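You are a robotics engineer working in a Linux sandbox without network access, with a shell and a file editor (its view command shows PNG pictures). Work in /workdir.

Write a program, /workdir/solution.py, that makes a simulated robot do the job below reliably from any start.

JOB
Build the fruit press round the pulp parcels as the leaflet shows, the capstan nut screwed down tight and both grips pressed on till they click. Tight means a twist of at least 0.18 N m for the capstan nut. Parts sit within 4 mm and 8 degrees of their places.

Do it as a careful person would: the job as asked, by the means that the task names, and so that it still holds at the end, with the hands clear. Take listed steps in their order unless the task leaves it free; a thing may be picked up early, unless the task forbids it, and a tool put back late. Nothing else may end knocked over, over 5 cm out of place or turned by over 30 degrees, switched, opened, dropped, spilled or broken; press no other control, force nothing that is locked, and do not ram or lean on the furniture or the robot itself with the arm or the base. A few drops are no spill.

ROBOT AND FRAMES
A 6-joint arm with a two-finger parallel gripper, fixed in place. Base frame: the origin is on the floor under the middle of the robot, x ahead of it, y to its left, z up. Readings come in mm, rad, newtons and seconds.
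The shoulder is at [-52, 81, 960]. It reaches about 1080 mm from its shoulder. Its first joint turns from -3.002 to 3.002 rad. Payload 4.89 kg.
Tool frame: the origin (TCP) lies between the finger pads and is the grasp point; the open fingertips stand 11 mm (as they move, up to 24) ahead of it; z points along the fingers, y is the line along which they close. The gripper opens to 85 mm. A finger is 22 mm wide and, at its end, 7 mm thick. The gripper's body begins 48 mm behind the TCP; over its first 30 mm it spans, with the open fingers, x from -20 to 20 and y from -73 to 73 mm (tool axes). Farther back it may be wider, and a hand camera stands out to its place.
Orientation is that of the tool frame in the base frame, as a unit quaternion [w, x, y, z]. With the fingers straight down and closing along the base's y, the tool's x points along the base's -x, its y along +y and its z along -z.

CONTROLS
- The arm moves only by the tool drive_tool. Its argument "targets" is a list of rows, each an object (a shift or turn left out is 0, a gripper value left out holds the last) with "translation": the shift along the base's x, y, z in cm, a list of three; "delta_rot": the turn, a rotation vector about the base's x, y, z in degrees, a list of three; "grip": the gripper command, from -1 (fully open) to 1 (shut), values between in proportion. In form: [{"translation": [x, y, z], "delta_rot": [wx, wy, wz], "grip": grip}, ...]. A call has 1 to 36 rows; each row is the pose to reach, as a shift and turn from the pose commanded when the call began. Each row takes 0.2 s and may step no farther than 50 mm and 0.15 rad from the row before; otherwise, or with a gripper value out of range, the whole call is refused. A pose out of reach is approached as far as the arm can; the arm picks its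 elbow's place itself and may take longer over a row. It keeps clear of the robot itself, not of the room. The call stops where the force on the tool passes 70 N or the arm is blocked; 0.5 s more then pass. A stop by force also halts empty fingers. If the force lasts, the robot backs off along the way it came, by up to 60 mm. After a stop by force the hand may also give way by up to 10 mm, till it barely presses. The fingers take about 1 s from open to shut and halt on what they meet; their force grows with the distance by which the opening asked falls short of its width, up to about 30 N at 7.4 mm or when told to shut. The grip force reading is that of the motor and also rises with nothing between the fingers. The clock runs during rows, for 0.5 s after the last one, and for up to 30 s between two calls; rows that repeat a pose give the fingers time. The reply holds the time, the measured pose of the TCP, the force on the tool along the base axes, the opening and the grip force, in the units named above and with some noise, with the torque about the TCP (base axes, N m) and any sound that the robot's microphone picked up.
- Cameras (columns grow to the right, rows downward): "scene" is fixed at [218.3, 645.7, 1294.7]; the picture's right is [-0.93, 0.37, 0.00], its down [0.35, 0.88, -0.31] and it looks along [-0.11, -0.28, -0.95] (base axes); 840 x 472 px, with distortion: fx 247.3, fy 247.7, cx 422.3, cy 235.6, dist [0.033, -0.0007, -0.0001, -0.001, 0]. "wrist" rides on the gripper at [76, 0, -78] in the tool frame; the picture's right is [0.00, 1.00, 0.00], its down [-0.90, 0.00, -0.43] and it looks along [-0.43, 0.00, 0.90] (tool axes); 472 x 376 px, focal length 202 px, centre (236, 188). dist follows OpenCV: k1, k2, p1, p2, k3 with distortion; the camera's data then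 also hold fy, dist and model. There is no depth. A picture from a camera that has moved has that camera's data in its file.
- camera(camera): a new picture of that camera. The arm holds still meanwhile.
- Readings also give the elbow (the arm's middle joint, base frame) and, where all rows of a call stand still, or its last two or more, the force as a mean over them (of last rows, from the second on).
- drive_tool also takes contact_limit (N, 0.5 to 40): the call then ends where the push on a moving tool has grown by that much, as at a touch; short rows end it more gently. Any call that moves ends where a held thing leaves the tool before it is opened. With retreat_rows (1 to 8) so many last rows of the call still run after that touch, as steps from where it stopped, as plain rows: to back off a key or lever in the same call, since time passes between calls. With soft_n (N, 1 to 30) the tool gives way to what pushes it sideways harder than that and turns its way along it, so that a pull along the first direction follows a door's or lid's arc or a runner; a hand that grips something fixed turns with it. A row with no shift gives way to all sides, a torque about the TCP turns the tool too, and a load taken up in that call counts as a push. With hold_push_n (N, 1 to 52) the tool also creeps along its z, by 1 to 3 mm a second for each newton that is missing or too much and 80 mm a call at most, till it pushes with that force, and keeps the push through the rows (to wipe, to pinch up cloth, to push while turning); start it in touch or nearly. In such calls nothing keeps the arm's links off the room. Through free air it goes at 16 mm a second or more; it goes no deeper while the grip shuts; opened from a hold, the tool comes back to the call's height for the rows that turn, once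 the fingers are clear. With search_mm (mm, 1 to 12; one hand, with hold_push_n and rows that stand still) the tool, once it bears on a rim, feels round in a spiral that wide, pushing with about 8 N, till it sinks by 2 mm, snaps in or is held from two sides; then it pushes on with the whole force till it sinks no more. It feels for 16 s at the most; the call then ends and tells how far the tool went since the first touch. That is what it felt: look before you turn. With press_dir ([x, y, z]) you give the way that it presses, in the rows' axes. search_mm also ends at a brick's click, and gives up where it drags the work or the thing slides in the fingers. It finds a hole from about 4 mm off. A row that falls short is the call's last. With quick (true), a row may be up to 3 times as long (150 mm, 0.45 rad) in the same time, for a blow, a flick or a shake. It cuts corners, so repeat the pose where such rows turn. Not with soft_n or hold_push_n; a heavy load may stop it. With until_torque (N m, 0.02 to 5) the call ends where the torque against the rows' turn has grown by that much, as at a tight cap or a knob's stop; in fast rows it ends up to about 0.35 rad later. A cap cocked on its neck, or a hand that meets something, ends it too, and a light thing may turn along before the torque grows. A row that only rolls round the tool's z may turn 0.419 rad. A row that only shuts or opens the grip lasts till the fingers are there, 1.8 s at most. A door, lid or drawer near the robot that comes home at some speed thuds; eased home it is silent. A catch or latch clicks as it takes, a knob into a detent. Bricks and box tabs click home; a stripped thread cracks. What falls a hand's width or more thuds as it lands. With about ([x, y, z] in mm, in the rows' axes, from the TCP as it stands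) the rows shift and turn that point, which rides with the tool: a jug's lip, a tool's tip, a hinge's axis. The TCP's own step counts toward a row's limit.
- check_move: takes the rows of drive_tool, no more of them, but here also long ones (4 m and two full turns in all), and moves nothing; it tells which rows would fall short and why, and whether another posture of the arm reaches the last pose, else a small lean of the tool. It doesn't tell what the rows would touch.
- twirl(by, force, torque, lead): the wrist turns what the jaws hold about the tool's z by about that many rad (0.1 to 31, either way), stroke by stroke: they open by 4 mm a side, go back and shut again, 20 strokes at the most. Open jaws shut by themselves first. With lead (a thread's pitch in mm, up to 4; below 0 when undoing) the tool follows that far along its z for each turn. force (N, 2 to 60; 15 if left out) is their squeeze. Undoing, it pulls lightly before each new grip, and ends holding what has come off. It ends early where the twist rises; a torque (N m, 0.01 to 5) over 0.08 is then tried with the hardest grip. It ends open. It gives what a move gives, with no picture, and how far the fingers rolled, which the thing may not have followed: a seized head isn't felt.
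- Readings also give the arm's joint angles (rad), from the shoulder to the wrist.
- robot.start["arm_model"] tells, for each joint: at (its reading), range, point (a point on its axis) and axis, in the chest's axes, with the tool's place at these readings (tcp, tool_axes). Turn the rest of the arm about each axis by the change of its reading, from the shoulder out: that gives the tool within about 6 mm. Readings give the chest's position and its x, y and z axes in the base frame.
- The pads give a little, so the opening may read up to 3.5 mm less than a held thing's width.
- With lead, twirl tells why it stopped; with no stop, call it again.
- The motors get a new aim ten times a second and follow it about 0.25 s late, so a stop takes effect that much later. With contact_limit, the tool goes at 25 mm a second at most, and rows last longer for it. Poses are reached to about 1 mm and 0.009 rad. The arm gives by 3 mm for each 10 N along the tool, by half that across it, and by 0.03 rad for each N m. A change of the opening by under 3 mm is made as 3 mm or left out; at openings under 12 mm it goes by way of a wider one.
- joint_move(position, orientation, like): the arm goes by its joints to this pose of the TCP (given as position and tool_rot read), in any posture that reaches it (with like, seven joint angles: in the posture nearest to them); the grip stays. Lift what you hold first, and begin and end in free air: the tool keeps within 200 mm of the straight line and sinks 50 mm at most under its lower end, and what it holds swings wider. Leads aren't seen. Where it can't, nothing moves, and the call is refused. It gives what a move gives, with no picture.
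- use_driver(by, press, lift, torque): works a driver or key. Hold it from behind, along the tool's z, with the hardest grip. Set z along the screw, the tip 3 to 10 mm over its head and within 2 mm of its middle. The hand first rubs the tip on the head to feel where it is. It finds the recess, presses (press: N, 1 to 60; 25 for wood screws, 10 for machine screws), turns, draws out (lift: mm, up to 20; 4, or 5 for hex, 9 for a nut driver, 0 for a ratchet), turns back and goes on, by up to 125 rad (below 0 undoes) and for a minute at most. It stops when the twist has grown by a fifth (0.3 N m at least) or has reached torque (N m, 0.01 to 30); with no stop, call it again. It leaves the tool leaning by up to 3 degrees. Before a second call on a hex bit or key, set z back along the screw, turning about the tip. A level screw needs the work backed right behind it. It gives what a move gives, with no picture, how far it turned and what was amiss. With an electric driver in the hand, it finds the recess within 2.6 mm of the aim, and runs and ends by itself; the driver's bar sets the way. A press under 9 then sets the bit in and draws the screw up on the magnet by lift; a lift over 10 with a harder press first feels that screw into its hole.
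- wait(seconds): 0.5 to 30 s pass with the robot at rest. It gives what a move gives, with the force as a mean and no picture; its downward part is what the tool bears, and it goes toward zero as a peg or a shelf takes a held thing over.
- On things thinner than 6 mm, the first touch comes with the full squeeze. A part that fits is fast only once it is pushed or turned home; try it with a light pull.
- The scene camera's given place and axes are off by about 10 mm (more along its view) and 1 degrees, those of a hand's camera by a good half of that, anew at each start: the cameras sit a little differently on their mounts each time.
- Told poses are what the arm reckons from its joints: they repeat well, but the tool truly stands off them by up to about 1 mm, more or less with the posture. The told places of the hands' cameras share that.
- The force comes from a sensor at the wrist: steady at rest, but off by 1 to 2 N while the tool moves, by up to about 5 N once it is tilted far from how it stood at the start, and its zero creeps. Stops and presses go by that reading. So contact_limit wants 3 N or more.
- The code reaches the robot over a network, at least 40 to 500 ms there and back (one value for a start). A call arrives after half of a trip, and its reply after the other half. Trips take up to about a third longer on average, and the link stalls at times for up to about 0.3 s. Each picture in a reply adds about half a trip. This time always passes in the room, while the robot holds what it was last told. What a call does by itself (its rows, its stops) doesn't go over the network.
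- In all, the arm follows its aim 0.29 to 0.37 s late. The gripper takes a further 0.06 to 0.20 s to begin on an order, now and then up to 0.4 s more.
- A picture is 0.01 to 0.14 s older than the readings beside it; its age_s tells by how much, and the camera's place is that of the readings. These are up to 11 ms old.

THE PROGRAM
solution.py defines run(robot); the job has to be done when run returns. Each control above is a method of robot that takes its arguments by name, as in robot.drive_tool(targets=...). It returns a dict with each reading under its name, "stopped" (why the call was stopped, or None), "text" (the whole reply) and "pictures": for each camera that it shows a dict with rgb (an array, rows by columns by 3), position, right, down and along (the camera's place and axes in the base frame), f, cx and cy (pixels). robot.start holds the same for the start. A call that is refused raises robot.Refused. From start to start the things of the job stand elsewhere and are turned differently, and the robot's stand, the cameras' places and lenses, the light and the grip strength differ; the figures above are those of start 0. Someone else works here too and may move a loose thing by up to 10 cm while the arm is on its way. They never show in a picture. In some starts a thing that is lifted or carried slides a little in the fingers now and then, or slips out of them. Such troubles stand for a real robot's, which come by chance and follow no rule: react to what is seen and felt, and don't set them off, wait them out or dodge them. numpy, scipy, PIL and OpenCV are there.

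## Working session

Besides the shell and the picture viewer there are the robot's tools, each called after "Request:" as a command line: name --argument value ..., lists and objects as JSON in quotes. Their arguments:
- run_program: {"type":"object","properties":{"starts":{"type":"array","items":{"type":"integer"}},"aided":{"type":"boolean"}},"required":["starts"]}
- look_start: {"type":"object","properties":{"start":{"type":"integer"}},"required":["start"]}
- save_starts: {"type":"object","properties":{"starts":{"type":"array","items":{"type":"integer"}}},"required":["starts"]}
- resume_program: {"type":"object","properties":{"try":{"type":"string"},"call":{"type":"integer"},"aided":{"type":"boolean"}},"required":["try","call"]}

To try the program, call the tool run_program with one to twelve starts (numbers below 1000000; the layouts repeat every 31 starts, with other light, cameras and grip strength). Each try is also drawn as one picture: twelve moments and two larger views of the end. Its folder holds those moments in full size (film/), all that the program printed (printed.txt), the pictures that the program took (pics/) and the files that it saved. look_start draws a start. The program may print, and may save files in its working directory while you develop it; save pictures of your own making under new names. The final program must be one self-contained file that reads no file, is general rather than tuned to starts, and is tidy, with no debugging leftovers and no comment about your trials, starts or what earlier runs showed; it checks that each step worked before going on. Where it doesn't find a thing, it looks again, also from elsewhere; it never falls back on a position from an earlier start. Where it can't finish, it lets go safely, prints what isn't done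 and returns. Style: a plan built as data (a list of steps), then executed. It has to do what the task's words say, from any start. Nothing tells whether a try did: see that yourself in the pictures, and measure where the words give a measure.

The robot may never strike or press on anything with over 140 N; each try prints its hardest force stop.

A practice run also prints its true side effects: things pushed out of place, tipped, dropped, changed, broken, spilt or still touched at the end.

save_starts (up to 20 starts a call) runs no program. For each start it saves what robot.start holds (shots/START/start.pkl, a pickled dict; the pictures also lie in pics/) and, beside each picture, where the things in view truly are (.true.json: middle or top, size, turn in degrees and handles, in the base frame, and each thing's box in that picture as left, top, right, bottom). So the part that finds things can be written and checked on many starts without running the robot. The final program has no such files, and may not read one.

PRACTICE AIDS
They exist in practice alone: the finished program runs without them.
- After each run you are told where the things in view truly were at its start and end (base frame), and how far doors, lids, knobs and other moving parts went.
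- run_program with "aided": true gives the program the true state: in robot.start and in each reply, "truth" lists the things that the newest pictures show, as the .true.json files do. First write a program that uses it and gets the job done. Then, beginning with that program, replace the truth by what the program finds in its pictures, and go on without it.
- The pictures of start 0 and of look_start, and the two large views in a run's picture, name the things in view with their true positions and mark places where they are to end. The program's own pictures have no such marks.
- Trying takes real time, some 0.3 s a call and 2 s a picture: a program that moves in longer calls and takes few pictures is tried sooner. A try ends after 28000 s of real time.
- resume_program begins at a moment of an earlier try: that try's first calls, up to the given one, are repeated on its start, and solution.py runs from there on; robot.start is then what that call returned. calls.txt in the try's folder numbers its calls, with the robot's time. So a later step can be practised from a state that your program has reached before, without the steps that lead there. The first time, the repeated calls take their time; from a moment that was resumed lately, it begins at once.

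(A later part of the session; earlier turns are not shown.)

```bash
cd /workdir && cat src/c_fit.py src/d_find.py
```

```text
# ---------------------------------------------------------------- fitting shapes to pictures

class View:
    """A wrist picture with the told place of its camera and the state of the hand."""

    def __init__(self, picture, tool, opening):
        self.rgb = np.ascontiguousarray(picture["rgb"])
        self.focal, self.centre = picture["f"], np.array([picture["cx"], picture["cy"]]) - 0.5
        self.told = shift(*picture["position"])
        axes = np.c_[picture["right"], picture["down"], picture["along"]]
        self.told[:3, :3] = Rotation.from_matrix(axes).as_matrix()
        self.camera, self.tool, self.opening = self.told, tool, opening
        self.hand = Shape(hand_solids(opening)[:10], step=50)
        mix = np.array([[0.3, 0.5, 0.2], [0.8, -0.8, 0], [0, 0.6, -0.6]], np.float32)
        self.tones = self.rgb.astype(np.float32) @ mix.T
        self.maps = {}

    def project(self, points, camera=None):
        local = apply(inverse(self.camera if camera is None else camera), points)
        return local[..., :2] / np.maximum(local[..., 2:], 1.0) * self.focal + self.centre

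    def inside(self, pixels, margin=3):
        return ((pixels > margin) & (pixels < np.array(self.rgb.shape[1::-1]) - 1 - margin)).all(-1)

    def on_level(self, pixels, z):
        """Where the rays through these pixels meet the level plane at height z."""
        flat = (np.asarray(pixels, float) - self.centre) / self.focal
        rays = np.concatenate([flat, np.ones_like(flat[..., :1])], -1) @ self.camera[:3, :3].T
        return self.camera[:3, 3] + rays * (z - self.camera[2, 3]) / np.minimum(rays[..., 2:], -1e-3)

    def visible(self, shape, pose, others=()):
        """Indices of the shape's edge points that this picture should show."""
        eye = self.camera[:3, 3]
        index = shape.edges_facing(apply(inverse(pose), eye))
        index = index[self.inside(self.project(apply(pose, shape.points[index])))]
        screens = [(shape, pose, -0.15), (self.hand, self.tool, 1.2)] + [(*other, 0.3) for other in others]
        for screen, place, swell in screens:
            points = apply(inverse(place) @ pose, shape.points[index])
            index = index[~screen.hides(apply(inverse(place), eye), points, swell)]
        return index

    def find_edges(self, points, tangents, reach):
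        """Looks across each expected edge; gives the best edge's pixel, the normal and the edge's contrast."""
        pixels = self.project(points)
        along = self.project(points + 0.5 * tangents) - pixels
        foreshortened = norm(along) < 0.1 * self.focal / norm(points - self.camera[:3, 3])
        along /= norm(along)[:, None] + 1e-9
        normals = along[:, ::-1] * (1, -1)
        offsets = np.arange(-np.ceil(reach) - 1.5, np.ceil(reach) + 1.6, 0.5)
        grid = pixels[:, None] + offsets[:, None] * normals[:, None]
        profile = sum(cv2.remap(self.tones, (grid + side * along[:, None]).astype(np.float32), None,
                                cv2.INTER_CUBIC, borderMode=cv2.BORDER_REPLICATE) for side in (-1, 0, 1)) / 3
        slope = norm(profile[:, 2:] - profile[:, :-2])
        before, here, after = slope[:, :-2], slope[:, 1:-1], slope[:, 2:]
        offsets = offsets[2:-2]
        merit = np.where((here >= before) & (here > after), np.sqrt(here), 0) * np.exp(-(offsets / reach) ** 2)
        best = (np.arange(len(points)), merit.argmax(1))
        bend = np.minimum(before[best] - 2 * here[best] + after[best], -1e-6)
        offset = offsets[best[1]] + np.clip(0.25 * (before[best] - after[best]) / bend, -0.5, 0.5)
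        contrast = np.where((merit[best] > 0) & ~foreshortened, here[best], 0)
        return pixels + offset[:, None] * normals, normals, contrast


def fit_edges(scene, spread, reaches):
    """Finds the numbers x, each expected within its spread of 0, that lay the shapes on the pictures' edges.

    scene(x) lists (view, camera pose, shape, shape's pose, other shapes that may hide it).
    Gives x, the share of the expected edge points that were found and their count.
    """
    spread = np.asarray(spread, float)
    x, agreement, count = np.zeros(len(spread)), 0.0, 0
    for reach in reaches:
        found = []
        for view, camera, shape, pose, others in scene(x):
            view.camera = camera
            index = view.visible(shape, pose, others)
            found.append((index, *view.find_edges(apply(pose, shape.points[index]),
                                                  shape.tangents[index] @ pose[:3, :3].T, reach))
                         if len(index) else (index, np.zeros((0, 2)), np.zeros((0, 2)), np.zeros(0)))
        contrast = np.concatenate([entry[3] for entry in found])
        count = len(contrast)
        if count < 12:
            return x, 0.0, count
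        trust = contrast ** 2 / (contrast ** 2 + 8.0 ** 2)

        def misses(values):
            return np.concatenate([((view.project(apply(pose, shape.points[index]), camera) - pixels) * normals).sum(1)
                                   for (view, camera, shape, pose, _), (index, pixels, normals, _)
                                   in zip(scene(values), found)])

        miss = misses(x)
        slopes = np.array([(misses(x + 1e-3 * step) - miss) * 1e3 for step in np.diag(spread)]).T
        change, scale = np.zeros(len(x)), max(0.35, 0.25 * reach)
        for _ in range(6):
            weight = trust / (1 + ((miss + slopes @ change) / scale) ** 2) / (3 * scale) ** 2
            normal = slopes.T @ (slopes * weight[:, None]) + np.eye(len(x))
            change = -np.linalg.solve(normal, slopes.T @ (weight * miss) + x / spread)
        x = x + change * spread
        agreement = np.mean(trust * (np.abs(miss + slopes @ change) < 0.7))
    return x, agreement, count


# ---------------------------------------------------------------- finding parts in pictures

class Thing:
    """Something on the table or on the press, with the pose it is believed to have and the place it was fitted to."""

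    def __init__(self, kind, pose, score=1.0):
        self.kind, self.pose, self.score = kind, pose, score
        self.shape, self.place = SHAPES[kind], np.eye(4)

    @property
    def middle(self):
        return apply(self.pose, self.shape.middle)

    @property
    def top(self):
        return apply(self.pose, self.shape.corners)[:, 2].max()

    @property
    def lean(self):
        """How far the part is tipped from the way it is laid out."""
        return np.arccos(min(1.0, self.pose[2, :3] @ lying(self.kind)[2, :3]))


def screens(things):
    return [(thing.shape, thing.pose) for thing in things]


def nudged(pose, dx, dy, dz, yaw):
    return shift(dx, dy, dz) @ about(pose[:3, 3], turn(z=yaw)) @ pose


def silhouette(view, solids, pose, corner=(0, 0), size=None):
    mask = np.zeros(view.rgb.shape[:2] if size is None else (size, size), np.float32)
    for solid in solids:
        outline = np.clip(view.project(apply(pose, solid)) - corner, -4000, 4000)
        cv2.fillConvexPoly(mask, cv2.convexHull((outline * 8).astype(np.int32)), 1.0, cv2.LINE_8, 3)
    return mask


def fringe(mask, width):
    return cv2.dilate(mask, cv2.getStructuringElement(cv2.MORPH_ELLIPSE, (2 * width + 1,) * 2)) - mask


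def table_tint(view):
    """The commonest nearly grey tint in the picture, as log red/green and log green/blue."""
    logs = np.log(view.rgb[:230].reshape(-1, 3) + 4.0)
    tints = -np.diff(logs[(logs[:, 1] > 4.3) & (logs.max(1) < 5.5)])
    counts, bins, _ = np.histogram2d(*tints.T, bins=50, range=[(-0.25, 0.25)] * 2)
    peak = np.unravel_index(cv2.GaussianBlur(counts, None, 1.5).argmax(), counts.shape)
    return bins[list(peak)] + 0.005


class Finder:
    """Finds parts that rest on the table, by colour, outline and edges."""

    def __init__(self, table, tint):
        self.table, self.tint, self.top = table, tint, faces_of(arc(2000))

    def likeness(self, view, kind):
        """How much each pixel looks like the part, from 0 to 1, and NaN where the hand is in the way."""
        if kind not in view.maps:
            logs = np.log(view.rgb.astype(np.float32) + 4)
            tint = -np.diff(logs) - self.tint.astype(np.float32)
            free = cv2.dilate(silhouette(view, hand_solids(view.opening)[:11], view.tool), np.ones((5, 5))) == 0
            grey = free & (np.abs(tint).max(-1) < 0.06) & (logs[..., 1] > 4.2)
            light = logs[..., 0] - (np.median(logs[..., 0][grey]) if grey.any() else 5.1)
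            if kind == "table":
                like = (np.abs(tint).max(-1) < 0.11) & (light > -1.0)
            elif kind == "disc":
                dots = cv2.morphologyEx(light, cv2.MORPH_BLACKHAT, np.ones((7, 7)))
                plain = (np.abs(cv2.blur(tint, (5, 5)) - (0.04, 0.01)).max(-1) < 0.09) & (cv2.blur(light, (7, 7)) > -0.6)
                like = np.clip(cv2.blur(cv2.dilate(dots, np.ones((7, 7))) * plain, (5, 5)) * 4 - 0.25, 0, 1)
            else:
                colour = np.dstack([tint, light])
                like = np.max([1 / (1 + ((((colour - mean) / spread) ** 2).sum(-1) / 6) ** 3)
                               for mean, spread in COLOURS[kind]], 0)
            view.maps[kind] = np.where(free, like, np.nan).astype(np.float32)
        return view.maps[kind]

    def at_points(self, views, kind, points):
        """The likeness at a grid of points in the room, averaged over the pictures that show them."""
        values = np.array([cv2.remap(self.likeness(view, kind), view.project(points).astype(np.float32), None,
                                     cv2.INTER_NEAREST, borderValue=np.nan) for view in views])
        return np.nansum(values, 0) / (np.isfinite(values).sum(0) + 0.3)

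    def grid(self, centre, span, height, cell=3.0):
        steps = np.arange(-span, span, cell)
        x, y = np.meshgrid(centre[0] + steps, centre[1] + steps)
        return np.dstack([x, y, np.full_like(x, self.table + height)])

    def resting(self, kind, point, yaw):
        return shift(point[0], point[1], self.table) @ turn(z=yaw) @ lying(kind)

    def find_top(self, views, centre):
        """Outlines the table top, so that the floor is not taken for a part."""
        points = self.grid(centre, 900, 0, 6.0)
        bare = cv2.morphologyEx((self.at_points(views, "table", points) > 0.6).astype(np.uint8), cv2.MORPH_OPEN, np.ones((5, 5)))
        _, labels, stats, _ = cv2.connectedComponentsWithStats(bare)
        if len(stats) > 1:
            outline = points[labels == 1 + stats[1:, cv2.CC_STAT_AREA].argmax(), :2].astype(np.float32)
            self.top = faces_of(cv2.approxPolyDP(cv2.convexHull(outline), 6, True)[:, 0])

    def likely_spots(self, views, kind, centre, span, count, heights=None):
        """The places where a patch of the part's colour and size stands out."""
        extent = np.ptp(apply(lying(kind), SHAPES[kind].corners), axis=0)
        size = 0.11 * np.sqrt(extent[0] * extent[1])
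        points, patch = 0.0, -np.inf
        for height in heights or [{"pan": FLOOR, "disc": 3}.get(kind, 0.6 * extent[2])]:
            level = self.grid(centre, span, height)
            over_top = depth_outside([self.top], level[..., :2].reshape(-1, 2)).reshape(level.shape[:2]) < 0
            like = (self.at_points(views, kind, level) * over_top).astype(np.float32)
            blob = cv2.GaussianBlur(like, None, size) - cv2.GaussianBlur(like, None, 2.2 * size)
            points, patch = np.where((blob > patch)[..., None], level, points), np.maximum(blob, patch)
        peaks = (patch >= cv2.dilate(patch, np.ones((int(3 * size),) * 2))) & (patch > 0.05)
        peaks &= norm(points[..., :2] - SHOULDER[:2]) < FARTHEST
        return points[peaks][np.argsort(-patch[peaks])][:count]

    def shown(self, view, kind, point):
        """The share of the point's surroundings that the picture shows."""
        around = np.asarray(point) + prism(arc(0.7 * SHAPES[kind].radius, count=13), 0)[None]
        return np.isfinite(cv2.remap(self.likeness(view, kind), view.project(around).astype(np.float32), None,
                                     cv2.INTER_NEAREST, borderValue=np.nan)).mean()

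    def best_views(self, views, kind, point, least=0.6):
        """The pictures that show the surroundings of the point, the clearest first."""
        ranked = []
        for view in views:
            ray = view.camera[:3, 3] - point
            shown = self.shown(view, kind, point)
            if shown > least:
                ranked.append((shown ** 3 * ray[2] / (ray @ ray), view))
        return [view for _, view in sorted(ranked, key=lambda entry: -entry[0])]

    def sweep(self, view, kind, point):
        """Slides and turns the part's outline over the picture near the point; gives the best distinct poses."""
        shape = SHAPES[kind]
        scale = view.focal / norm(view.camera[:3, 3] - point)
        centre = view.project(point).round()
        half, play = int(1.5 * shape.radius * scale) + 8, int((8 + 0.4 * min(shape.radius, 100)) * scale) + 2
        patch = cv2.warpAffine(self.likeness(view, kind), np.c_[np.eye(2), half + play - centre], (2 * (half + play) + 1,) * 2,
                               flags=cv2.INTER_NEAREST, borderValue=np.nan)
        patch = np.nan_to_num(patch, nan=0.3)
        repeats = 1 if kind in LYING else SYMMETRY.get(kind, 1)
        tries = []
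        for yaw in np.arange(0, 2 * np.pi / repeats, 10 * DEG if repeats < ROUND else 7):
            pose = self.resting(kind, point, yaw)
            mask = silhouette(view, coloured(kind), pose, centre - half, 2 * half + 1)
            rim = fringe(mask, max(2, int(7 * scale)))
            match = cv2.matchTemplate(patch, mask / (mask.sum() + 1) - rim / (rim.sum() + 1), cv2.TM_CCORR)
            _, score, _, spot = cv2.minMaxLoc(match)
            moved = view.on_level([centre, centre + spot - play], point[2])
            tries.append((score, shift(*moved[1] - moved[0]) @ pose))
        scores = np.array([score for score, _ in tries])
        peaks = np.flatnonzero((scores >= np.roll(scores, 1)) & (scores >= np.roll(scores, -1))
                               & (scores > max(0.25, scores.max() - 0.12)))
        return [tries[i][1] for i in sorted(peaks, key=lambda i: -scores[i])[:3]]

    def contrast(self, view, kind, pose):
        """How much more the inside of the part's outline looks like it than the fringe outside does."""
        like, mask = self.likeness(view, kind), silhouette(view, coloured(kind), pose)
        inner, outer = (like[(area > 0) & np.isfinite(like)] for area in (mask, fringe(mask, 4)))
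        return inner.mean() - outer.mean() if len(inner) and len(outer) else 0.0

    def rated(self, views, kind, pose):
        """The part that fits the pictures near this pose, scored by its edges and its colour."""
        fitted, agreement, _ = refine(views, kind, pose, (8, 8, 0.7, 0.15), (6, 4, 3, 2, 1.5))
        if agreement < 0.6 and SHAPES[kind].radius > 50:
            fitted, agreement, _ = max((fitted, agreement, 0), refine(views, kind, pose, (14, 14, 0.7, 0.2), (15, 12, 9, 6, 3, 1.5)),
                                       key=lambda fit: fit[1])
        contrast = np.mean([self.contrast(view, kind, fitted) for view in views])
        return Thing(kind, fitted, agreement + 0.5 * contrast if agreement > 0.3 and contrast > 0.2 else 0.0)

    def best_fit(self, views, kind, poses):
        """The best scoring part near one of these poses or near a pose that looks like it."""
        best = max((self.rated(views, kind, pose) for pose in poses), key=lambda thing: thing.score)
        for _ in range(3 if best.score else 0):
            rivals = [self.rated(views, kind, best.pose @ change) for change in LOOKALIKES.get(kind, ())]
            rival = max([best] + rivals, key=lambda thing: thing.score)
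            if rival is best:
                break
            best = rival
        return best

    def find(self, views, kind, centre, span, count=9):
        """Everything within the span of the centre that may be such a part, the likeliest first."""
        found = []
        for spot in self.likely_spots(views, kind, centre, span, count):
            chosen = self.best_views(views, kind, spot)[:3]
            poses = self.sweep(chosen[0], kind, spot) if chosen else []
            if poses:
                found.append(self.best_fit(chosen, kind, poses))
        return sorted((thing for thing in found if thing.score > 0.55), key=lambda thing: -thing.score)

    def blank_out(self, view, kind, things):
        """Leaves the known things that have the part's colour out of the picture."""
        like = self.likeness(view, kind)
        for thing in things:
            mask = (silhouette(view, thing.shape.solids, thing.pose) > 0) & np.isfinite(like)
            if mask.any() and like[mask].mean() > 0.2:
                like[cv2.dilate(mask.astype(np.uint8), np.ones((5, 5))) > 0] = np.nan

    def match_outlines(self, view, kind, point, attitudes):
        """Slides the part's outline in each attitude over the picture; gives the scores and the rays to the best places."""
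        shape, solids, half, play = SHAPES[kind], coloured(kind), 30, 14
        zoom = 22 * norm(view.camera[:3, 3] - point) / (view.focal * shape.radius)
        centre = view.project(point)
        like = cv2.GaussianBlur(np.nan_to_num(self.likeness(view, kind), nan=0.3), None, 0.4 / zoom)
        patch = cv2.warpAffine(like, np.c_[zoom * np.eye(2), half + play - zoom * centre], (2 * (half + play) + 1,) * 2, borderValue=0.3)
        corners = (np.vstack(solids) - shape.middle) @ attitudes[:, :3, :3].transpose(0, 2, 1) + point
        outlines = (8 * np.clip(half + zoom * (view.project(corners) - centre), -500, 500)).astype(np.int32)
        splits, scores, pixels = np.cumsum([len(solid) for solid in solids])[:-1], [], []
        for outline in outlines:
            mask = np.zeros((2 * half + 1,) * 2, np.float32)
            for piece in np.split(outline, splits):
                cv2.fillConvexPoly(mask, cv2.convexHull(piece), 1.0, cv2.LINE_8, 3)
            rim = fringe(mask, 3)
            _, score, _, spot = cv2.minMaxLoc(cv2.matchTemplate(patch, mask / (mask.sum() + 1) - rim / (rim.sum() + 1), cv2.TM_CCORR))
            scores.append(score)
            pixels.append(centre + (np.array(spot) - play) / zoom)
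        return np.array(scores), unit(view.on_level(pixels, 0.0) - view.camera[:3, 3])

    def tumbled_poses(self, views, kind, point):
        """Poses near the point, any side up, in which the part's outline matches the pictures; the best first."""
        shape, rests = SHAPES[kind], rests_of(kind)
        ups = np.vstack([rests, directions(60)])
        if SYMMETRY.get(kind) == ROUND:
            ups = ups[np.unique(np.round(np.arccos(ups[:, 2]) / (10 * DEG)), return_index=True)[1]]
        attitudes = np.array([turn(z=yaw * DEG) @ levelling(up) for up in ups for yaw in range(0, 360, 15)])
        scores, rays = map(np.array, zip(*(self.match_outlines(view, kind, point, attitudes) for view in views)))
        eyes = np.array([view.camera[:3, 3] for view in views])[:, None, :, None]
        across = np.eye(3) - rays[..., None] * rays[..., None, :]
        middles = np.linalg.solve(across.sum(0) + 1e-3 * np.eye(3), (across @ eyes).sum(0) + 1e-3 * point[:, None])
        scores = scores.mean(0) - 0.5 * norm((across @ (middles - eyes))[..., 0]).mean(0) / shape.radius
        poses = []
        for index in np.argsort(-scores)[:150]:
            pose = tidiest(kind, shift(*middles[index, :, 0]) @ attitudes[index] @ shift(*-shape.middle))
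            pose = raised(pose, max(0, self.table - apply(pose, shape.hull)[:, 2].min()))
            same = alike(kind, pose)
            if scores[index] > 0.15 and not any(near(one, other, np.inf, 20 * DEG) for one in same for other in poses[:12]):
                poses.append(pose)
        return poses[:12]

    def rated_freely(self, views, kind, pose, known, spread=(6, 6, 6, 0.2, 0.2, 0.2), reaches=(8, 6, 4, 3, 2, 1.5)):
        """The part that fits the pictures near this pose, free to tip, scored by its edges and its colour."""
        shape = SHAPES[kind]
        middle = apply(pose, shape.middle)
        others = screens(thing for thing in known if norm(thing.middle - middle) < thing.shape.radius + shape.radius + 50)

        def scene(x):
            return [(view, view.camera, shape, about(middle, twist(x)) @ pose, others) for view in views]
        x, agreement, _ = fit_edges(scene, spread, reaches)
        pose = about(middle, twist(x)) @ pose
        contrast = np.mean([self.contrast(view, kind, pose) for view in views])
        sunk = max(0, self.table - 2 - apply(pose, shape.hull)[:, 2].min())
        return Thing(kind, pose, agreement + 0.5 * contrast - 0.03 * sunk if contrast > 0.15 else 0.0)

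    def find_fallen(self, views, kind, centre, span, known):
        """The likeliest such part round the centre, whichever way it lies and whatever it lies on."""
        for view in views:
            self.blank_out(view, kind, known)
        found = [Thing(kind, np.eye(4), 0.0)]
        for spot in self.likely_spots(views, kind, centre, span, 4, (6, 20, 40, 65, 95, 125, 150, 175, 200)):
            chosen = self.best_views(views, kind, spot, 0.2)[:3]
            if len(chosen) > 1 and max(thing.score for thing in found) < 0.95:
                found += [self.rated_freely(chosen, kind, pose, known) for pose in self.tumbled_poses(chosen, kind, spot)]
        best = max(found, key=lambda thing: thing.score)
        for _ in range(3 if best.score else 0):
            rivals = [self.rated_freely(views, kind, best.pose @ change, known) for change in LOOKALIKES.get(kind, ())]
            best = max([best] + rivals, key=lambda thing: thing.score)
        best.pose = tidiest(kind, best.pose)
        if best.score and best.lean < 12 * DEG:
            level = about(best.middle, levelling(best.pose[:3, :3] @ lying(kind)[2, :3])) @ best.pose
            level = self.rated_freely(views, kind, level, known, (3, 3, 3, 1e-6, 1e-6, 0.1), (4, 3, 2, 1.5))
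            best = level if level.score > best.score - 0.08 else best
        return best

    def find_leaflet(self, views, pan):
        """The leaflet's stand behind the pan, told by its three rows of four drawings."""
        out = bearing(pan[:3, 3])
        centre = pan[:3, 3] + 250 * np.array([np.cos(out), np.sin(out), 0])
        rows = [(back, cv2.GaussianBlur(self.at_points(views, "leaflet", self.grid(centre, 600, height, 6.0)), None, 1.5))
                for back, height in ((22, 41), (64, 119), (105, 195))]
        best = (0.2, None)
        for yaw in out + np.arange(-60, 61, 3) * DEG:
            total = np.zeros((100, 100))
            for back, like in rows:
                for side in range(-4, 5):
                    x, y = 50 + np.round(turn(z=yaw)[:2, :2] @ (back, 52.5 * side) / 6).astype(int)
                    total += like[y:y + 100, x:x + 100] * (1 / 12 if side % 2 else -1 / 15)
            if total.max() > best[0]:
                y, x = np.unravel_index(total.argmax(), total.shape)
                best = (total.max(), self.resting("leaflet", centre + (6 * x - 300, 6 * y - 300, 0), yaw))
        return None if best[1] is None else Thing("leaflet", best[1], best[0])


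def refine(views, kind, pose, spread, reaches, others=()):
    """Shifts a part and turns it about the upright until its edges fit the pictures."""
    def scene(x):
        return [(view, view.camera, SHAPES[kind], nudged(pose, *x), others) for view in views]
    x, agreement, count = fit_edges(scene, spread, reaches)
    return nudged(pose, *x), agreement, count


def overlap(one, other):
    """Whether two things would take up the same room."""
    if norm(one.middle - other.middle) > one.shape.radius + other.shape.radius:
        return False
    return any((depth_outside(a.shape.faces, apply(inverse(a.pose) @ b.pose, b.shape.skin[::3])) < -1.5).mean() > 0.03
               for a, b in ((one, other), (other, one))) or norm(one.middle - other.middle) < 12


def choose(candidates, wanted, known):
    """Picks the best candidates, as many of each kind as are wanted, that leave room for each other."""
    chosen = []
    for thing in sorted(candidates, key=lambda thing: -thing.score):
        if (sum(other.kind == thing.kind for other in chosen) < wanted.count(thing.kind)
                and not any(overlap(thing, other) for other in known + chosen)):
            chosen.append(thing)
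    return chosen
```

```bash
cd /workdir && cat src/e_arm.py src/g_scene.py
```

```text
# ---------------------------------------------------------------- the arm

SHOULDER = np.array([60.0, 0.0, 960.0])
UPPER_ARM, FOREARM, WRIST_SIDE, WRIST_LINK, TOOL_LENGTH = 425.0, 392.0, 134.0, 100.0, 242.0
ROLL_LIMIT, FARTHEST = 2.92, 1150.0
FINGERS_DOWN = turn(y=np.pi)


class Trouble(Exception):
    """A step can't be done."""


class Setback(Trouble):
    """Something went wrong that another go may mend."""


def wrist_axes(position, pointing):
    """The wrist's centre, the axis of the lifting joints and the wrist's middle link, for a TCP and finger direction."""
    centre = position - TOOL_LENGTH * pointing
    x, y, _ = centre - SHOULDER
    swivel = np.arctan2(y, x) - np.arcsin(min(1.0, WRIST_SIDE / np.hypot(x, y)))
    side = np.array([-np.sin(swivel), np.cos(swivel), 0.0])
    link = np.cross(pointing, side)
    return centre, side, link / norm(link)


class Posture:
    """How the arm stands, elbow up, with the tool at a pose."""

    def __init__(self, tool):
        centre, side, link = wrist_axes(tool[:3, 3], tool[:3, 2])
        wrist = centre - WRIST_LINK * link - WRIST_SIDE * side
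        span = norm(wrist - SHOULDER)
        self.roll = np.arctan2(np.cross(-link, tool[:3, 0]) @ tool[:3, 2], -link @ tool[:3, 0])
        self.slack = UPPER_ARM + FOREARM - span
        self.possible = self.slack > 2.5 and span > 260 and abs(self.roll) < ROLL_LIMIT and abs(tool[:3, 2] @ side) < 0.86
        out = (wrist - SHOULDER) / span
        ahead = (span ** 2 + UPPER_ARM ** 2 - FOREARM ** 2) / (2 * span)
        elbow = SHOULDER + ahead * out + np.sqrt(max(0.0, UPPER_ARM ** 2 - ahead ** 2)) * np.cross(out, side)
        corner = wrist + WRIST_SIDE * side
        self.links = [(elbow, wrist, 50), (wrist - 20 * side, corner, 45), (corner - 20 * link, centre, 45),
                      (elbow, elbow + 160 * side, 65)]


def bearing(point):
    return np.arctan2(point[1] - SHOULDER[1], point[0] - SHOULDER[0])


def distance_out(point):
    return norm(np.asarray(point)[:2] - SHOULDER[:2])


def polar(angle, radius, z):
    return np.array([SHOULDER[0] + radius * np.cos(angle), radius * np.sin(angle), z])


def hand_pose(point, yaw, tilt=0.0):
    """The tool at a point, its camera on the side away from yaw, its fingers tilted towards yaw."""
    return shift(*point) @ turn(z=yaw) @ turn(y=-tilt) @ FINGERS_DOWN


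def raised(pose, by):
    return shift(z=by) @ pose


def within_reach(pose):
    """The pose, drawn in towards the robot as far as it has to be."""
    for _ in range(12):
        lack = 2.7 - Posture(pose).slack
        if lack < 0.1:
            break
        pose = shift(*(SHOULDER - polar(bearing(pose[:3, 3]), lack, SHOULDER[2]))) @ pose
    return pose


def path(start, end, step=45.0):
    """Poses from start to end that swing round the robot and keep the last joint within its range."""
    ends = [np.array([bearing(pose[:3, 3]), distance_out(pose[:3, 3]), pose[2, 3], *pose[:3, 2], Posture(pose).roll])
            for pose in (start, end)]

    def at(share):
        blend = ends[0] + share * (ends[1] - ends[0])
        pose = shift(*polar(*blend[:3]))
        pointing = blend[3:6] / norm(blend[3:6])
        link = wrist_axes(pose[:3, 3], pointing)[2]
        pose[:3, :3] = np.c_[-link, np.cross(link, pointing), pointing]
        return within_reach(pose @ turn(z=blend[6]))

    probes = [at(share) for share in np.linspace(0, 1, 9)]
    rows = 8 * max(max(norm(a[:3, 3] - b[:3, 3]) / step, norm(rotvec(inverse(a) @ b)) / 0.125)
                   for a, b in zip(probes, probes[1:]))
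    count = max(1, int(np.ceil(rows)))
    return [at((i + 1) / count) for i in range(count)]


class Arm:
    """The robot's controls in terms of poses, with the latest readings."""

    def __init__(self, robot):
        self.robot = robot
        self.mount_error, self.clicks = np.eye(4), 0
        self.read(robot.start)
        self.aim, self.doubt = self.tool, 1.0
        self.mounts = [inverse(self.tool) @ View(robot.start["pictures"]["wrist"], self.tool, self.opening).told]

    def read(self, reply):
        w, x, y, z = reply["tool_rot"]
        self.tool = shift(*reply["position"])
        self.tool[:3, :3] = Rotation.from_quat([x, y, z, w]).as_matrix()
        self.opening, self.stopped = reply["opening"], reply.get("stopped")
        self.clicks += bool(re.search(r"heard:.*(snap|click)", reply.get("text", "")))

    @property
    def mount(self):
        """The camera's told pose in the tool frame, averaged to get rid of the readings' rounding."""
        return mean_pose(self.mounts)

    def look(self):
        view = View(self.robot.camera(camera="wrist")["pictures"]["wrist"], self.tool, self.opening)
        if len(self.mounts) < 20:
            self.mounts.append(inverse(self.tool) @ view.told)
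        self.tool = view.tool = view.told @ inverse(self.mount)
        view.camera = view.told @ self.mount_error
        return view

    def follow(self, poses, opening=None, **options):
        """Drives through the poses; tells whether it got to the last one."""
        for first in range(0, len(poses), 36):
            batch = poses[first:first + 36]
            rows = [{"translation": ((pose[:3, 3] - self.aim[:3, 3]) / 10).tolist(),
                     "delta_rot": (rotvec(pose @ inverse(self.aim)) / DEG).tolist()} for pose in batch]
            if opening is not None:
                rows[0]["grip"] = float(np.clip(1 - opening / 42.5, -1, 1))
            try:
                self.read(self.robot.drive_tool(targets=rows, **options))
            except self.robot.Refused as refusal:
                raise Setback(f"a move was refused: {refusal}") from refusal
            if self.stopped:
                self.forget_aim(batch[0] if norm(rotvec(inverse(batch[0]) @ batch[-1])) < 0.02 else self.tool)
                return False
            self.aim = batch[-1]
        return True

    def forget_aim(self, turned_like=None):
        """After a stop, takes the measured place for the commanded one."""
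        self.aim, self.doubt = (self.tool if turned_like is None else turned_like).copy(), 4.0
        self.aim[:3, 3] = self.tool[:3, 3]

    def move(self, *targets, opening=None, step=45.0):
        """Goes through free air to each target in turn."""
        poses = [self.aim]
        for target in targets:
            poses += path(poses[-1], target, step)
        if not self.follow(poses[1:], opening):
            raise Setback("the arm was stopped: " + self.stopped)
        gain = max(0.15, self.doubt / (self.doubt + 1))
        offset = inverse(self.aim) @ self.tool
        self.aim, self.doubt = self.aim @ twist(gain * np.r_[offset[:3, 3], rotvec(offset)]), gain

    def feel(self, target, limit, slow_start=0.0, slow_end=6.0):
        """Goes straight to the target, slowest at both ends; tells whether something pushed back on the way."""
        start, length = self.aim, norm(target[:3, 3] - self.aim[:3, 3])
        change, done, poses = rotvec(target @ inverse(start)), 0.0, []
        while done < length or not poses:
            done += 1.5 if done < slow_start or done > length - slow_end - 5 else 5.0
            share = min(1.0, done / max(length, 1e-6))
            poses.append(turn(*share * change) @ start)
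            poses[-1][:3, 3] = start[:3, 3] + share * (target[:3, 3] - start[:3, 3])
        return not self.follow(poses, contact_limit=limit)

    def press_down(self, force, **options):
        """Bears down with this force for a second, or for as long as a search takes."""
        before = self.aim
        self.follow([before] * 5, hold_push_n=force, press_dir=[0, 0, -1], **options)
        self.forget_aim(before)

    def twirl(self, **options):
        """Turns what is between the fingers; tells whether it got tight."""
        self.read(self.robot.twirl(**options))
        self.forget_aim()
        return "torque" in (self.stopped or "")

    def set_opening(self, opening):
        self.follow([self.aim], opening)

    def rest(self):
        self.read(self.robot.wait(seconds=0.5))

    def aimed_at(self, point, yaw, elevation, distance):
        """The tool pose from which the camera looks at the point, towards yaw and down by the elevation."""
        camera = shift(*point) @ turn(z=yaw) @ turn(y=elevation + np.pi / 2) @ turn(z=np.pi / 2) @ shift(z=-distance)
        return camera @ inverse(self.mount)


# ---------------------------------------------------------------- what the robot knows of the table

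LOOSE_KINDS = ["disc", "rack", "plate", "nut"] + 2 * ["parcel", "half", "board", "block", "grip"]
TABLE_GUESS = 740.0
# The middle of the pads in the tool frame, and the same with z along the camera's line of sight.
PADS = shift(z=14.0)
SIGHT = PADS @ turn(y=-40 * DEG)


class Scene:
    """The press, the loose parts and the obstacles, kept up to date from the wrist camera."""

    def __init__(self, arm):
        self.arm, self.finder = arm, None
        self.press, self.loose, self.obstacles = [], [], []
        self.held, self.hold = None, None
        self.area = self.footprint = None

    @property
    def axis(self):
        """The pan's pose, which is the frame of the whole press."""
        return self.press[0].pose

    def things(self, without=None):
        return [thing for thing in self.press + self.loose + self.obstacles if thing not in (without, self.held)]

    def room(self, without=None):
        return Room(self.finder.table, self.area, self.things(without))

    def bulk(self, opening):
        if self.held is None:
            return hand_bulk(round(opening))
        return Bulk(hand_solids(opening) + [apply(self.hold, self.held.shape.corners)])

    def go(self, goal, opening=None):
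        """Travels clear of everything to the goal."""
        way = self.room().route(self.arm.aim, goal, self.bulk(max(self.arm.opening, opening or 0)))
        if opening is not None and opening > self.arm.opening + 3:
            self.arm.move(way.pop(0))
        self.arm.move(*way, opening=opening, step=45.0 if self.held is None else 32.0)

    def overlook(self, point, aside=0.0, near=250.0, steep=68):
        """Takes a picture of the point from above."""
        room, bulk = self.room(), self.bulk(85.0)
        for distance, elevation, yaw in itertools.product((near, near + 70, near + 150), (steep, 55, 45), (0, 30, -30, 70, -70)):
            pose = self.arm.aimed_at(point, bearing(point) + aside + yaw * DEG, elevation * DEG, distance)
            if Posture(pose).possible and room.gaps(pose, bulk).min() > 15 and room.arm_is_clear(pose):
                self.go(pose, None if self.held else 85.0)
                return self.arm.look()
        return self.overlook(point + (SHOULDER - point) * (0.06, 0.06, 0), aside, near, steep)

    # The press

    def spot_pan(self):
        """Looks round until the pan shows; gives its rough pose."""
        ahead = bearing(self.arm.tool[:3, 3])
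        for aside in np.array([0, -35, 35, -70, 70]) * DEG:
            self.arm.move(hand_pose(polar(ahead + aside, 520, 1150), ahead + aside, 10 * DEG), opening=85.0)
            view = self.arm.look()
            self.finder = Finder(TABLE_GUESS, table_tint(view))
            for spot in self.finder.likely_spots([view], "pan", polar(ahead + aside, 700, 0), 600, 2):
                if abs(wrap(bearing(spot) - ahead - aside)) < 40 * DEG:
                    self.arm.move(within_reach(self.arm.aimed_at(spot, bearing(spot), 72 * DEG, 370)))
                    view = self.arm.look()
                    self.finder = Finder(TABLE_GUESS, table_tint(view))
                    for pan in self.finder.find([view], "pan", spot, 150, 1):
                        return pan.pose
        raise Trouble("the pan was not found")

    def measure_pan(self, rough):
        """Looks at the pan from all round, which also tells how the camera sits; gives the pictures."""
        centre, views = rough[:3, 3] + 86 * UP, []
        for yaw, elevation, distance in ((0, 45, 290), (-80, 62, 260), (-160, 75, 260), (0, 88, 260), (140, 72, 260), (70, 58, 260)):
            self.arm.move(within_reach(self.arm.aimed_at(centre, bearing(centre) + yaw * DEG, elevation * DEG, distance)))
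            views.append(self.arm.look())

        def calibrate(kind, pose, error, reaches):
            def scene(x):
                return [(view, view.told @ error @ twist(x[:6]), SHAPES[kind], nudged(pose, *x[6:]), ()) for view in views]
            x, agreement, _ = fit_edges(scene, (6, 6, 6, 0.01, 0.01, 0.01, 10, 10, 4, 0.05), reaches)
            return nudged(pose, *x[6:]), error @ twist(x[:6]), agreement

        pose, error, _ = calibrate("bowl", rough, np.eye(4), (18, 15, 12, 10, 8, 6, 4, 3, 2))
        self.finder = Finder(pose[2, 3], np.median([table_tint(view) for view in views], 0))
        spout = apply(pose, [prism(arc(radius, -90, 267, 120), 57) for radius in (106, 112, 118)])
        redness = self.finder.at_points(views, "pan", spout).mean(0)
        pose = pose @ turn(z=3 * DEG * sum(np.roll(redness, k) for k in range(-2, 3)).argmax())
        pose, self.arm.mount_error, agreement = calibrate("pan", pose, error, (6, 4, 3, 2, 1.5, 1.5))
        if agreement < 0.5:
            raise Trouble("the pan could not be measured")
        self.finder.table, self.press = pose[2, 3], [Thing("pan", pose)]
        return views

    def refit_press(self, view):
        """Corrects the press's pose from a picture; tells whether it is still about there."""
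        load = [(self.held.shape, view.tool @ self.hold)] if self.held else []

        def scene(x):
            change = nudged(self.axis, *x) @ inverse(self.axis)
            placed = [(thing.shape, change @ thing.pose) for thing in self.press]
            return [(view, view.camera, *entry, [other for other in placed if other is not entry] + load) for entry in placed]

        x, agreement, _ = fit_edges(scene, (1.5, 1.5, 0.4, 0.015), (4, 2.5, 1.5))
        if agreement > 0.3:
            self.move_press(nudged(self.axis, *x))
        return agreement > 0.3

    def move_press(self, pose):
        change = pose @ inverse(self.axis)
        for thing in self.press:
            thing.pose = change @ thing.pose

    def refit_on_press(self, view, thing, starts=None, spread=(2.0, 2.0, 1.5, 0.04)):
        """Measures a part on the press; tells how well it fits the picture."""
        others = screens(self.things(thing))
        pose, agreement, _ = max((refine([view], thing.kind, start, spread, (6, 4, 2.5, 1.5), others)
                                  for start in starts or [thing.pose]), key=lambda fit: fit[1])
        if agreement > 0.35:
            thing.pose = pose
        return agreement

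    def refit_nut(self, view, nut):
        """Finds how the nut is turned and how high it stands on the spindle."""
        starts = [self.axis @ shift(z=nut.pose[2, 3] - self.axis[2, 3]) @ turn(z=yaw * DEG) for yaw in range(0, 180, 9)]
        return self.refit_on_press(view, nut, starts, (0.7, 0.7, 3.0, 0.15)) > 0.35

    # The loose parts

    def survey_views(self, rings):
        ahead, views = bearing(self.axis[:3, 3]), []
        for radius, tilt, angles in rings:
            for angle in ahead + np.array(angles) * DEG:
                pose = within_reach(hand_pose(polar(angle, radius, self.finder.table + 295), angle, tilt * DEG))
                self.go(pose, 85.0)
                views.append(self.arm.look())
        return views

    def take_stock(self, pan_views):
        """Finds the leaflet and all loose parts."""
        self.area = faces_of(arc(1200))
        views = self.survey_views(((640, -8, (38, 19, 0, -19, -38)), (860, -2, (-38, -19, 0, 19, 38))))
        self.finder.find_top(views, self.axis[:3, 3])
        leaflet = self.finder.find_leaflet(views + pan_views, self.axis)
        self.obstacles = [leaflet] if leaflet else []
        found = self.pick_out(views, LOOSE_KINDS)
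        if sum(thing.score > 0.8 for thing in found) < len(LOOSE_KINDS):
            views += self.survey_views(((750, 0, (48, 28, 9, -9, -28, -45)), (540, -14, (-35, 0, 35))))
            found = self.pick_out(views, LOOSE_KINDS)
        self.loose = [thing for thing in found if thing.kind != "rack"]
        for rack in [thing for thing in found if thing.kind == "rack"]:
            self.obstacles.append(Thing("holder", rack.pose))
            self.loose += [Thing("staple", rack.pose @ seat) for seat in RACK_SEATS]
        outlines = [apply(thing.pose, thing.shape.corners) for thing in found] + [apply(self.axis, ring(85, 0))]
        self.footprint = faces_of(np.vstack(outlines)[:, :2])
        self.area = faces_of(np.array([thing.middle for thing in found + self.press] + [SHOULDER])[:, :2])

    def pick_out(self, views, wanted, centre=None, span=700, without=None):
        centre = self.axis[:3, 3] if centre is None else centre
        candidates = [thing for kind in sorted(set(wanted)) for thing in self.finder.find(views, kind, centre, span)]
        return choose(candidates, wanted, self.things(without))

    def recheck(self, view, thing):
        """Fits a loose part to a new picture; tells whether it is still about there."""
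        others = screens(other for other in self.things(thing) if gap(other.pose, thing.pose) < 260)
        starts = [thing.pose @ change for change in [np.eye(4)] + LOOKALIKES.get(thing.kind, [])]
        pose, agreement, _ = max((refine([view], thing.kind, start, (5, 5, 0.5, 0.1), (8, 5, 3, 2, 1.5), others) for start in starts),
                                 key=lambda fit: fit[1])
        if agreement > 0.45:
            thing.pose = pose
        return agreement > 0.45

    def watch_neighbours(self, view, thing):
        """Follows up the parts round this one that are plainly no longer where they were."""
        for other in self.loose:
            if other is not thing and other.kind != "staple" and gap(other.pose, thing.pose) < 230:
                if self.finder.best_views([view], other.kind, other.middle) and self.finder.contrast(view, other.kind, other.pose) < 0.2:
                    for seen in self.pick_out([view], [other.kind], other.middle, 130, other):
                        other.pose = seen.pose if seen.score > 0.85 else other.pose

    def seek(self, kind, lost=None):
        """Looks for a part round the place where it was lost, then all over the table."""
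        if lost in self.loose:
            self.loose.remove(lost)
        for attempt in range(4) if lost else range(2, 4):
            if attempt < 2:
                point = np.array([*lost.middle[:2], self.finder.table])
                found = self.pick_out([self.overlook(point, 50 * DEG * attempt, 300)], [kind], point, 200)
            else:
                rings = ((640, -8, (38, 13, -13, -38)), (860, -2, (-38, -13, 13, 38))), ((750, 0, (48, 24, 0, -24, -45)),)
                found = self.pick_out(self.survey_views(rings[attempt - 2]), [kind])
            if found and found[0].score > 0.75:
                self.loose.append(found[0])
                return
        raise Trouble(f"a {kind} was not found")

    # The part in the hand

    def refit_held(self, view):
        """Measures how the part sits in the fingers; tells whether it is there."""
        swivel = 0.08 if self.held.kind == "grip" else 0.03

        def fit(hold, reaches, depth=3.0, pitch=0.1):
            def moved(x):
                return SIGHT @ twist(x) @ inverse(SIGHT) @ hold
            x, agreement, _ = fit_edges(lambda x: [(view, view.camera, self.held.shape, view.tool @ moved(x), ())],
                                        (3, 0.6, depth, swivel, pitch, swivel), reaches)
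            return agreement, moved(x), x

        agreement, hold, x = fit(self.hold, (7, 5, 3, 2, 1.5))
        if agreement < 0.55:
            down = -view.tool[2, :3]
            changes = [shift(*drop * down) @ turn(y=pitch * DEG) for drop in (0, 7) for pitch in (0, 9, -9, 20, -20, 33, -33)]
            changes += [turn(*yaw * DEG * down) for yaw in (10, -10, 20, -20, 30, -30, 40, -40)]
            fits = [fit(PADS @ change @ inverse(PADS) @ self.hold, (14, 10, 7, 5, 3, 2, 1.5)) for change in changes]
            agreement, hold, _ = max([(agreement, hold, x)] + fits, key=lambda entry: entry[0])
        elif (np.abs(x[[0, 2, 4]]) < (1.5, 2.5, 0.05)).all():
            # It has not slid, so the grasp tells its distance and pitch better than the picture does.
            _, hold, _ = fit(self.hold, (4, 3, 2, 1.5), 0.35, 0.008)
        if agreement > 0.4:
            self.hold = hold
        return agreement > 0.4
```

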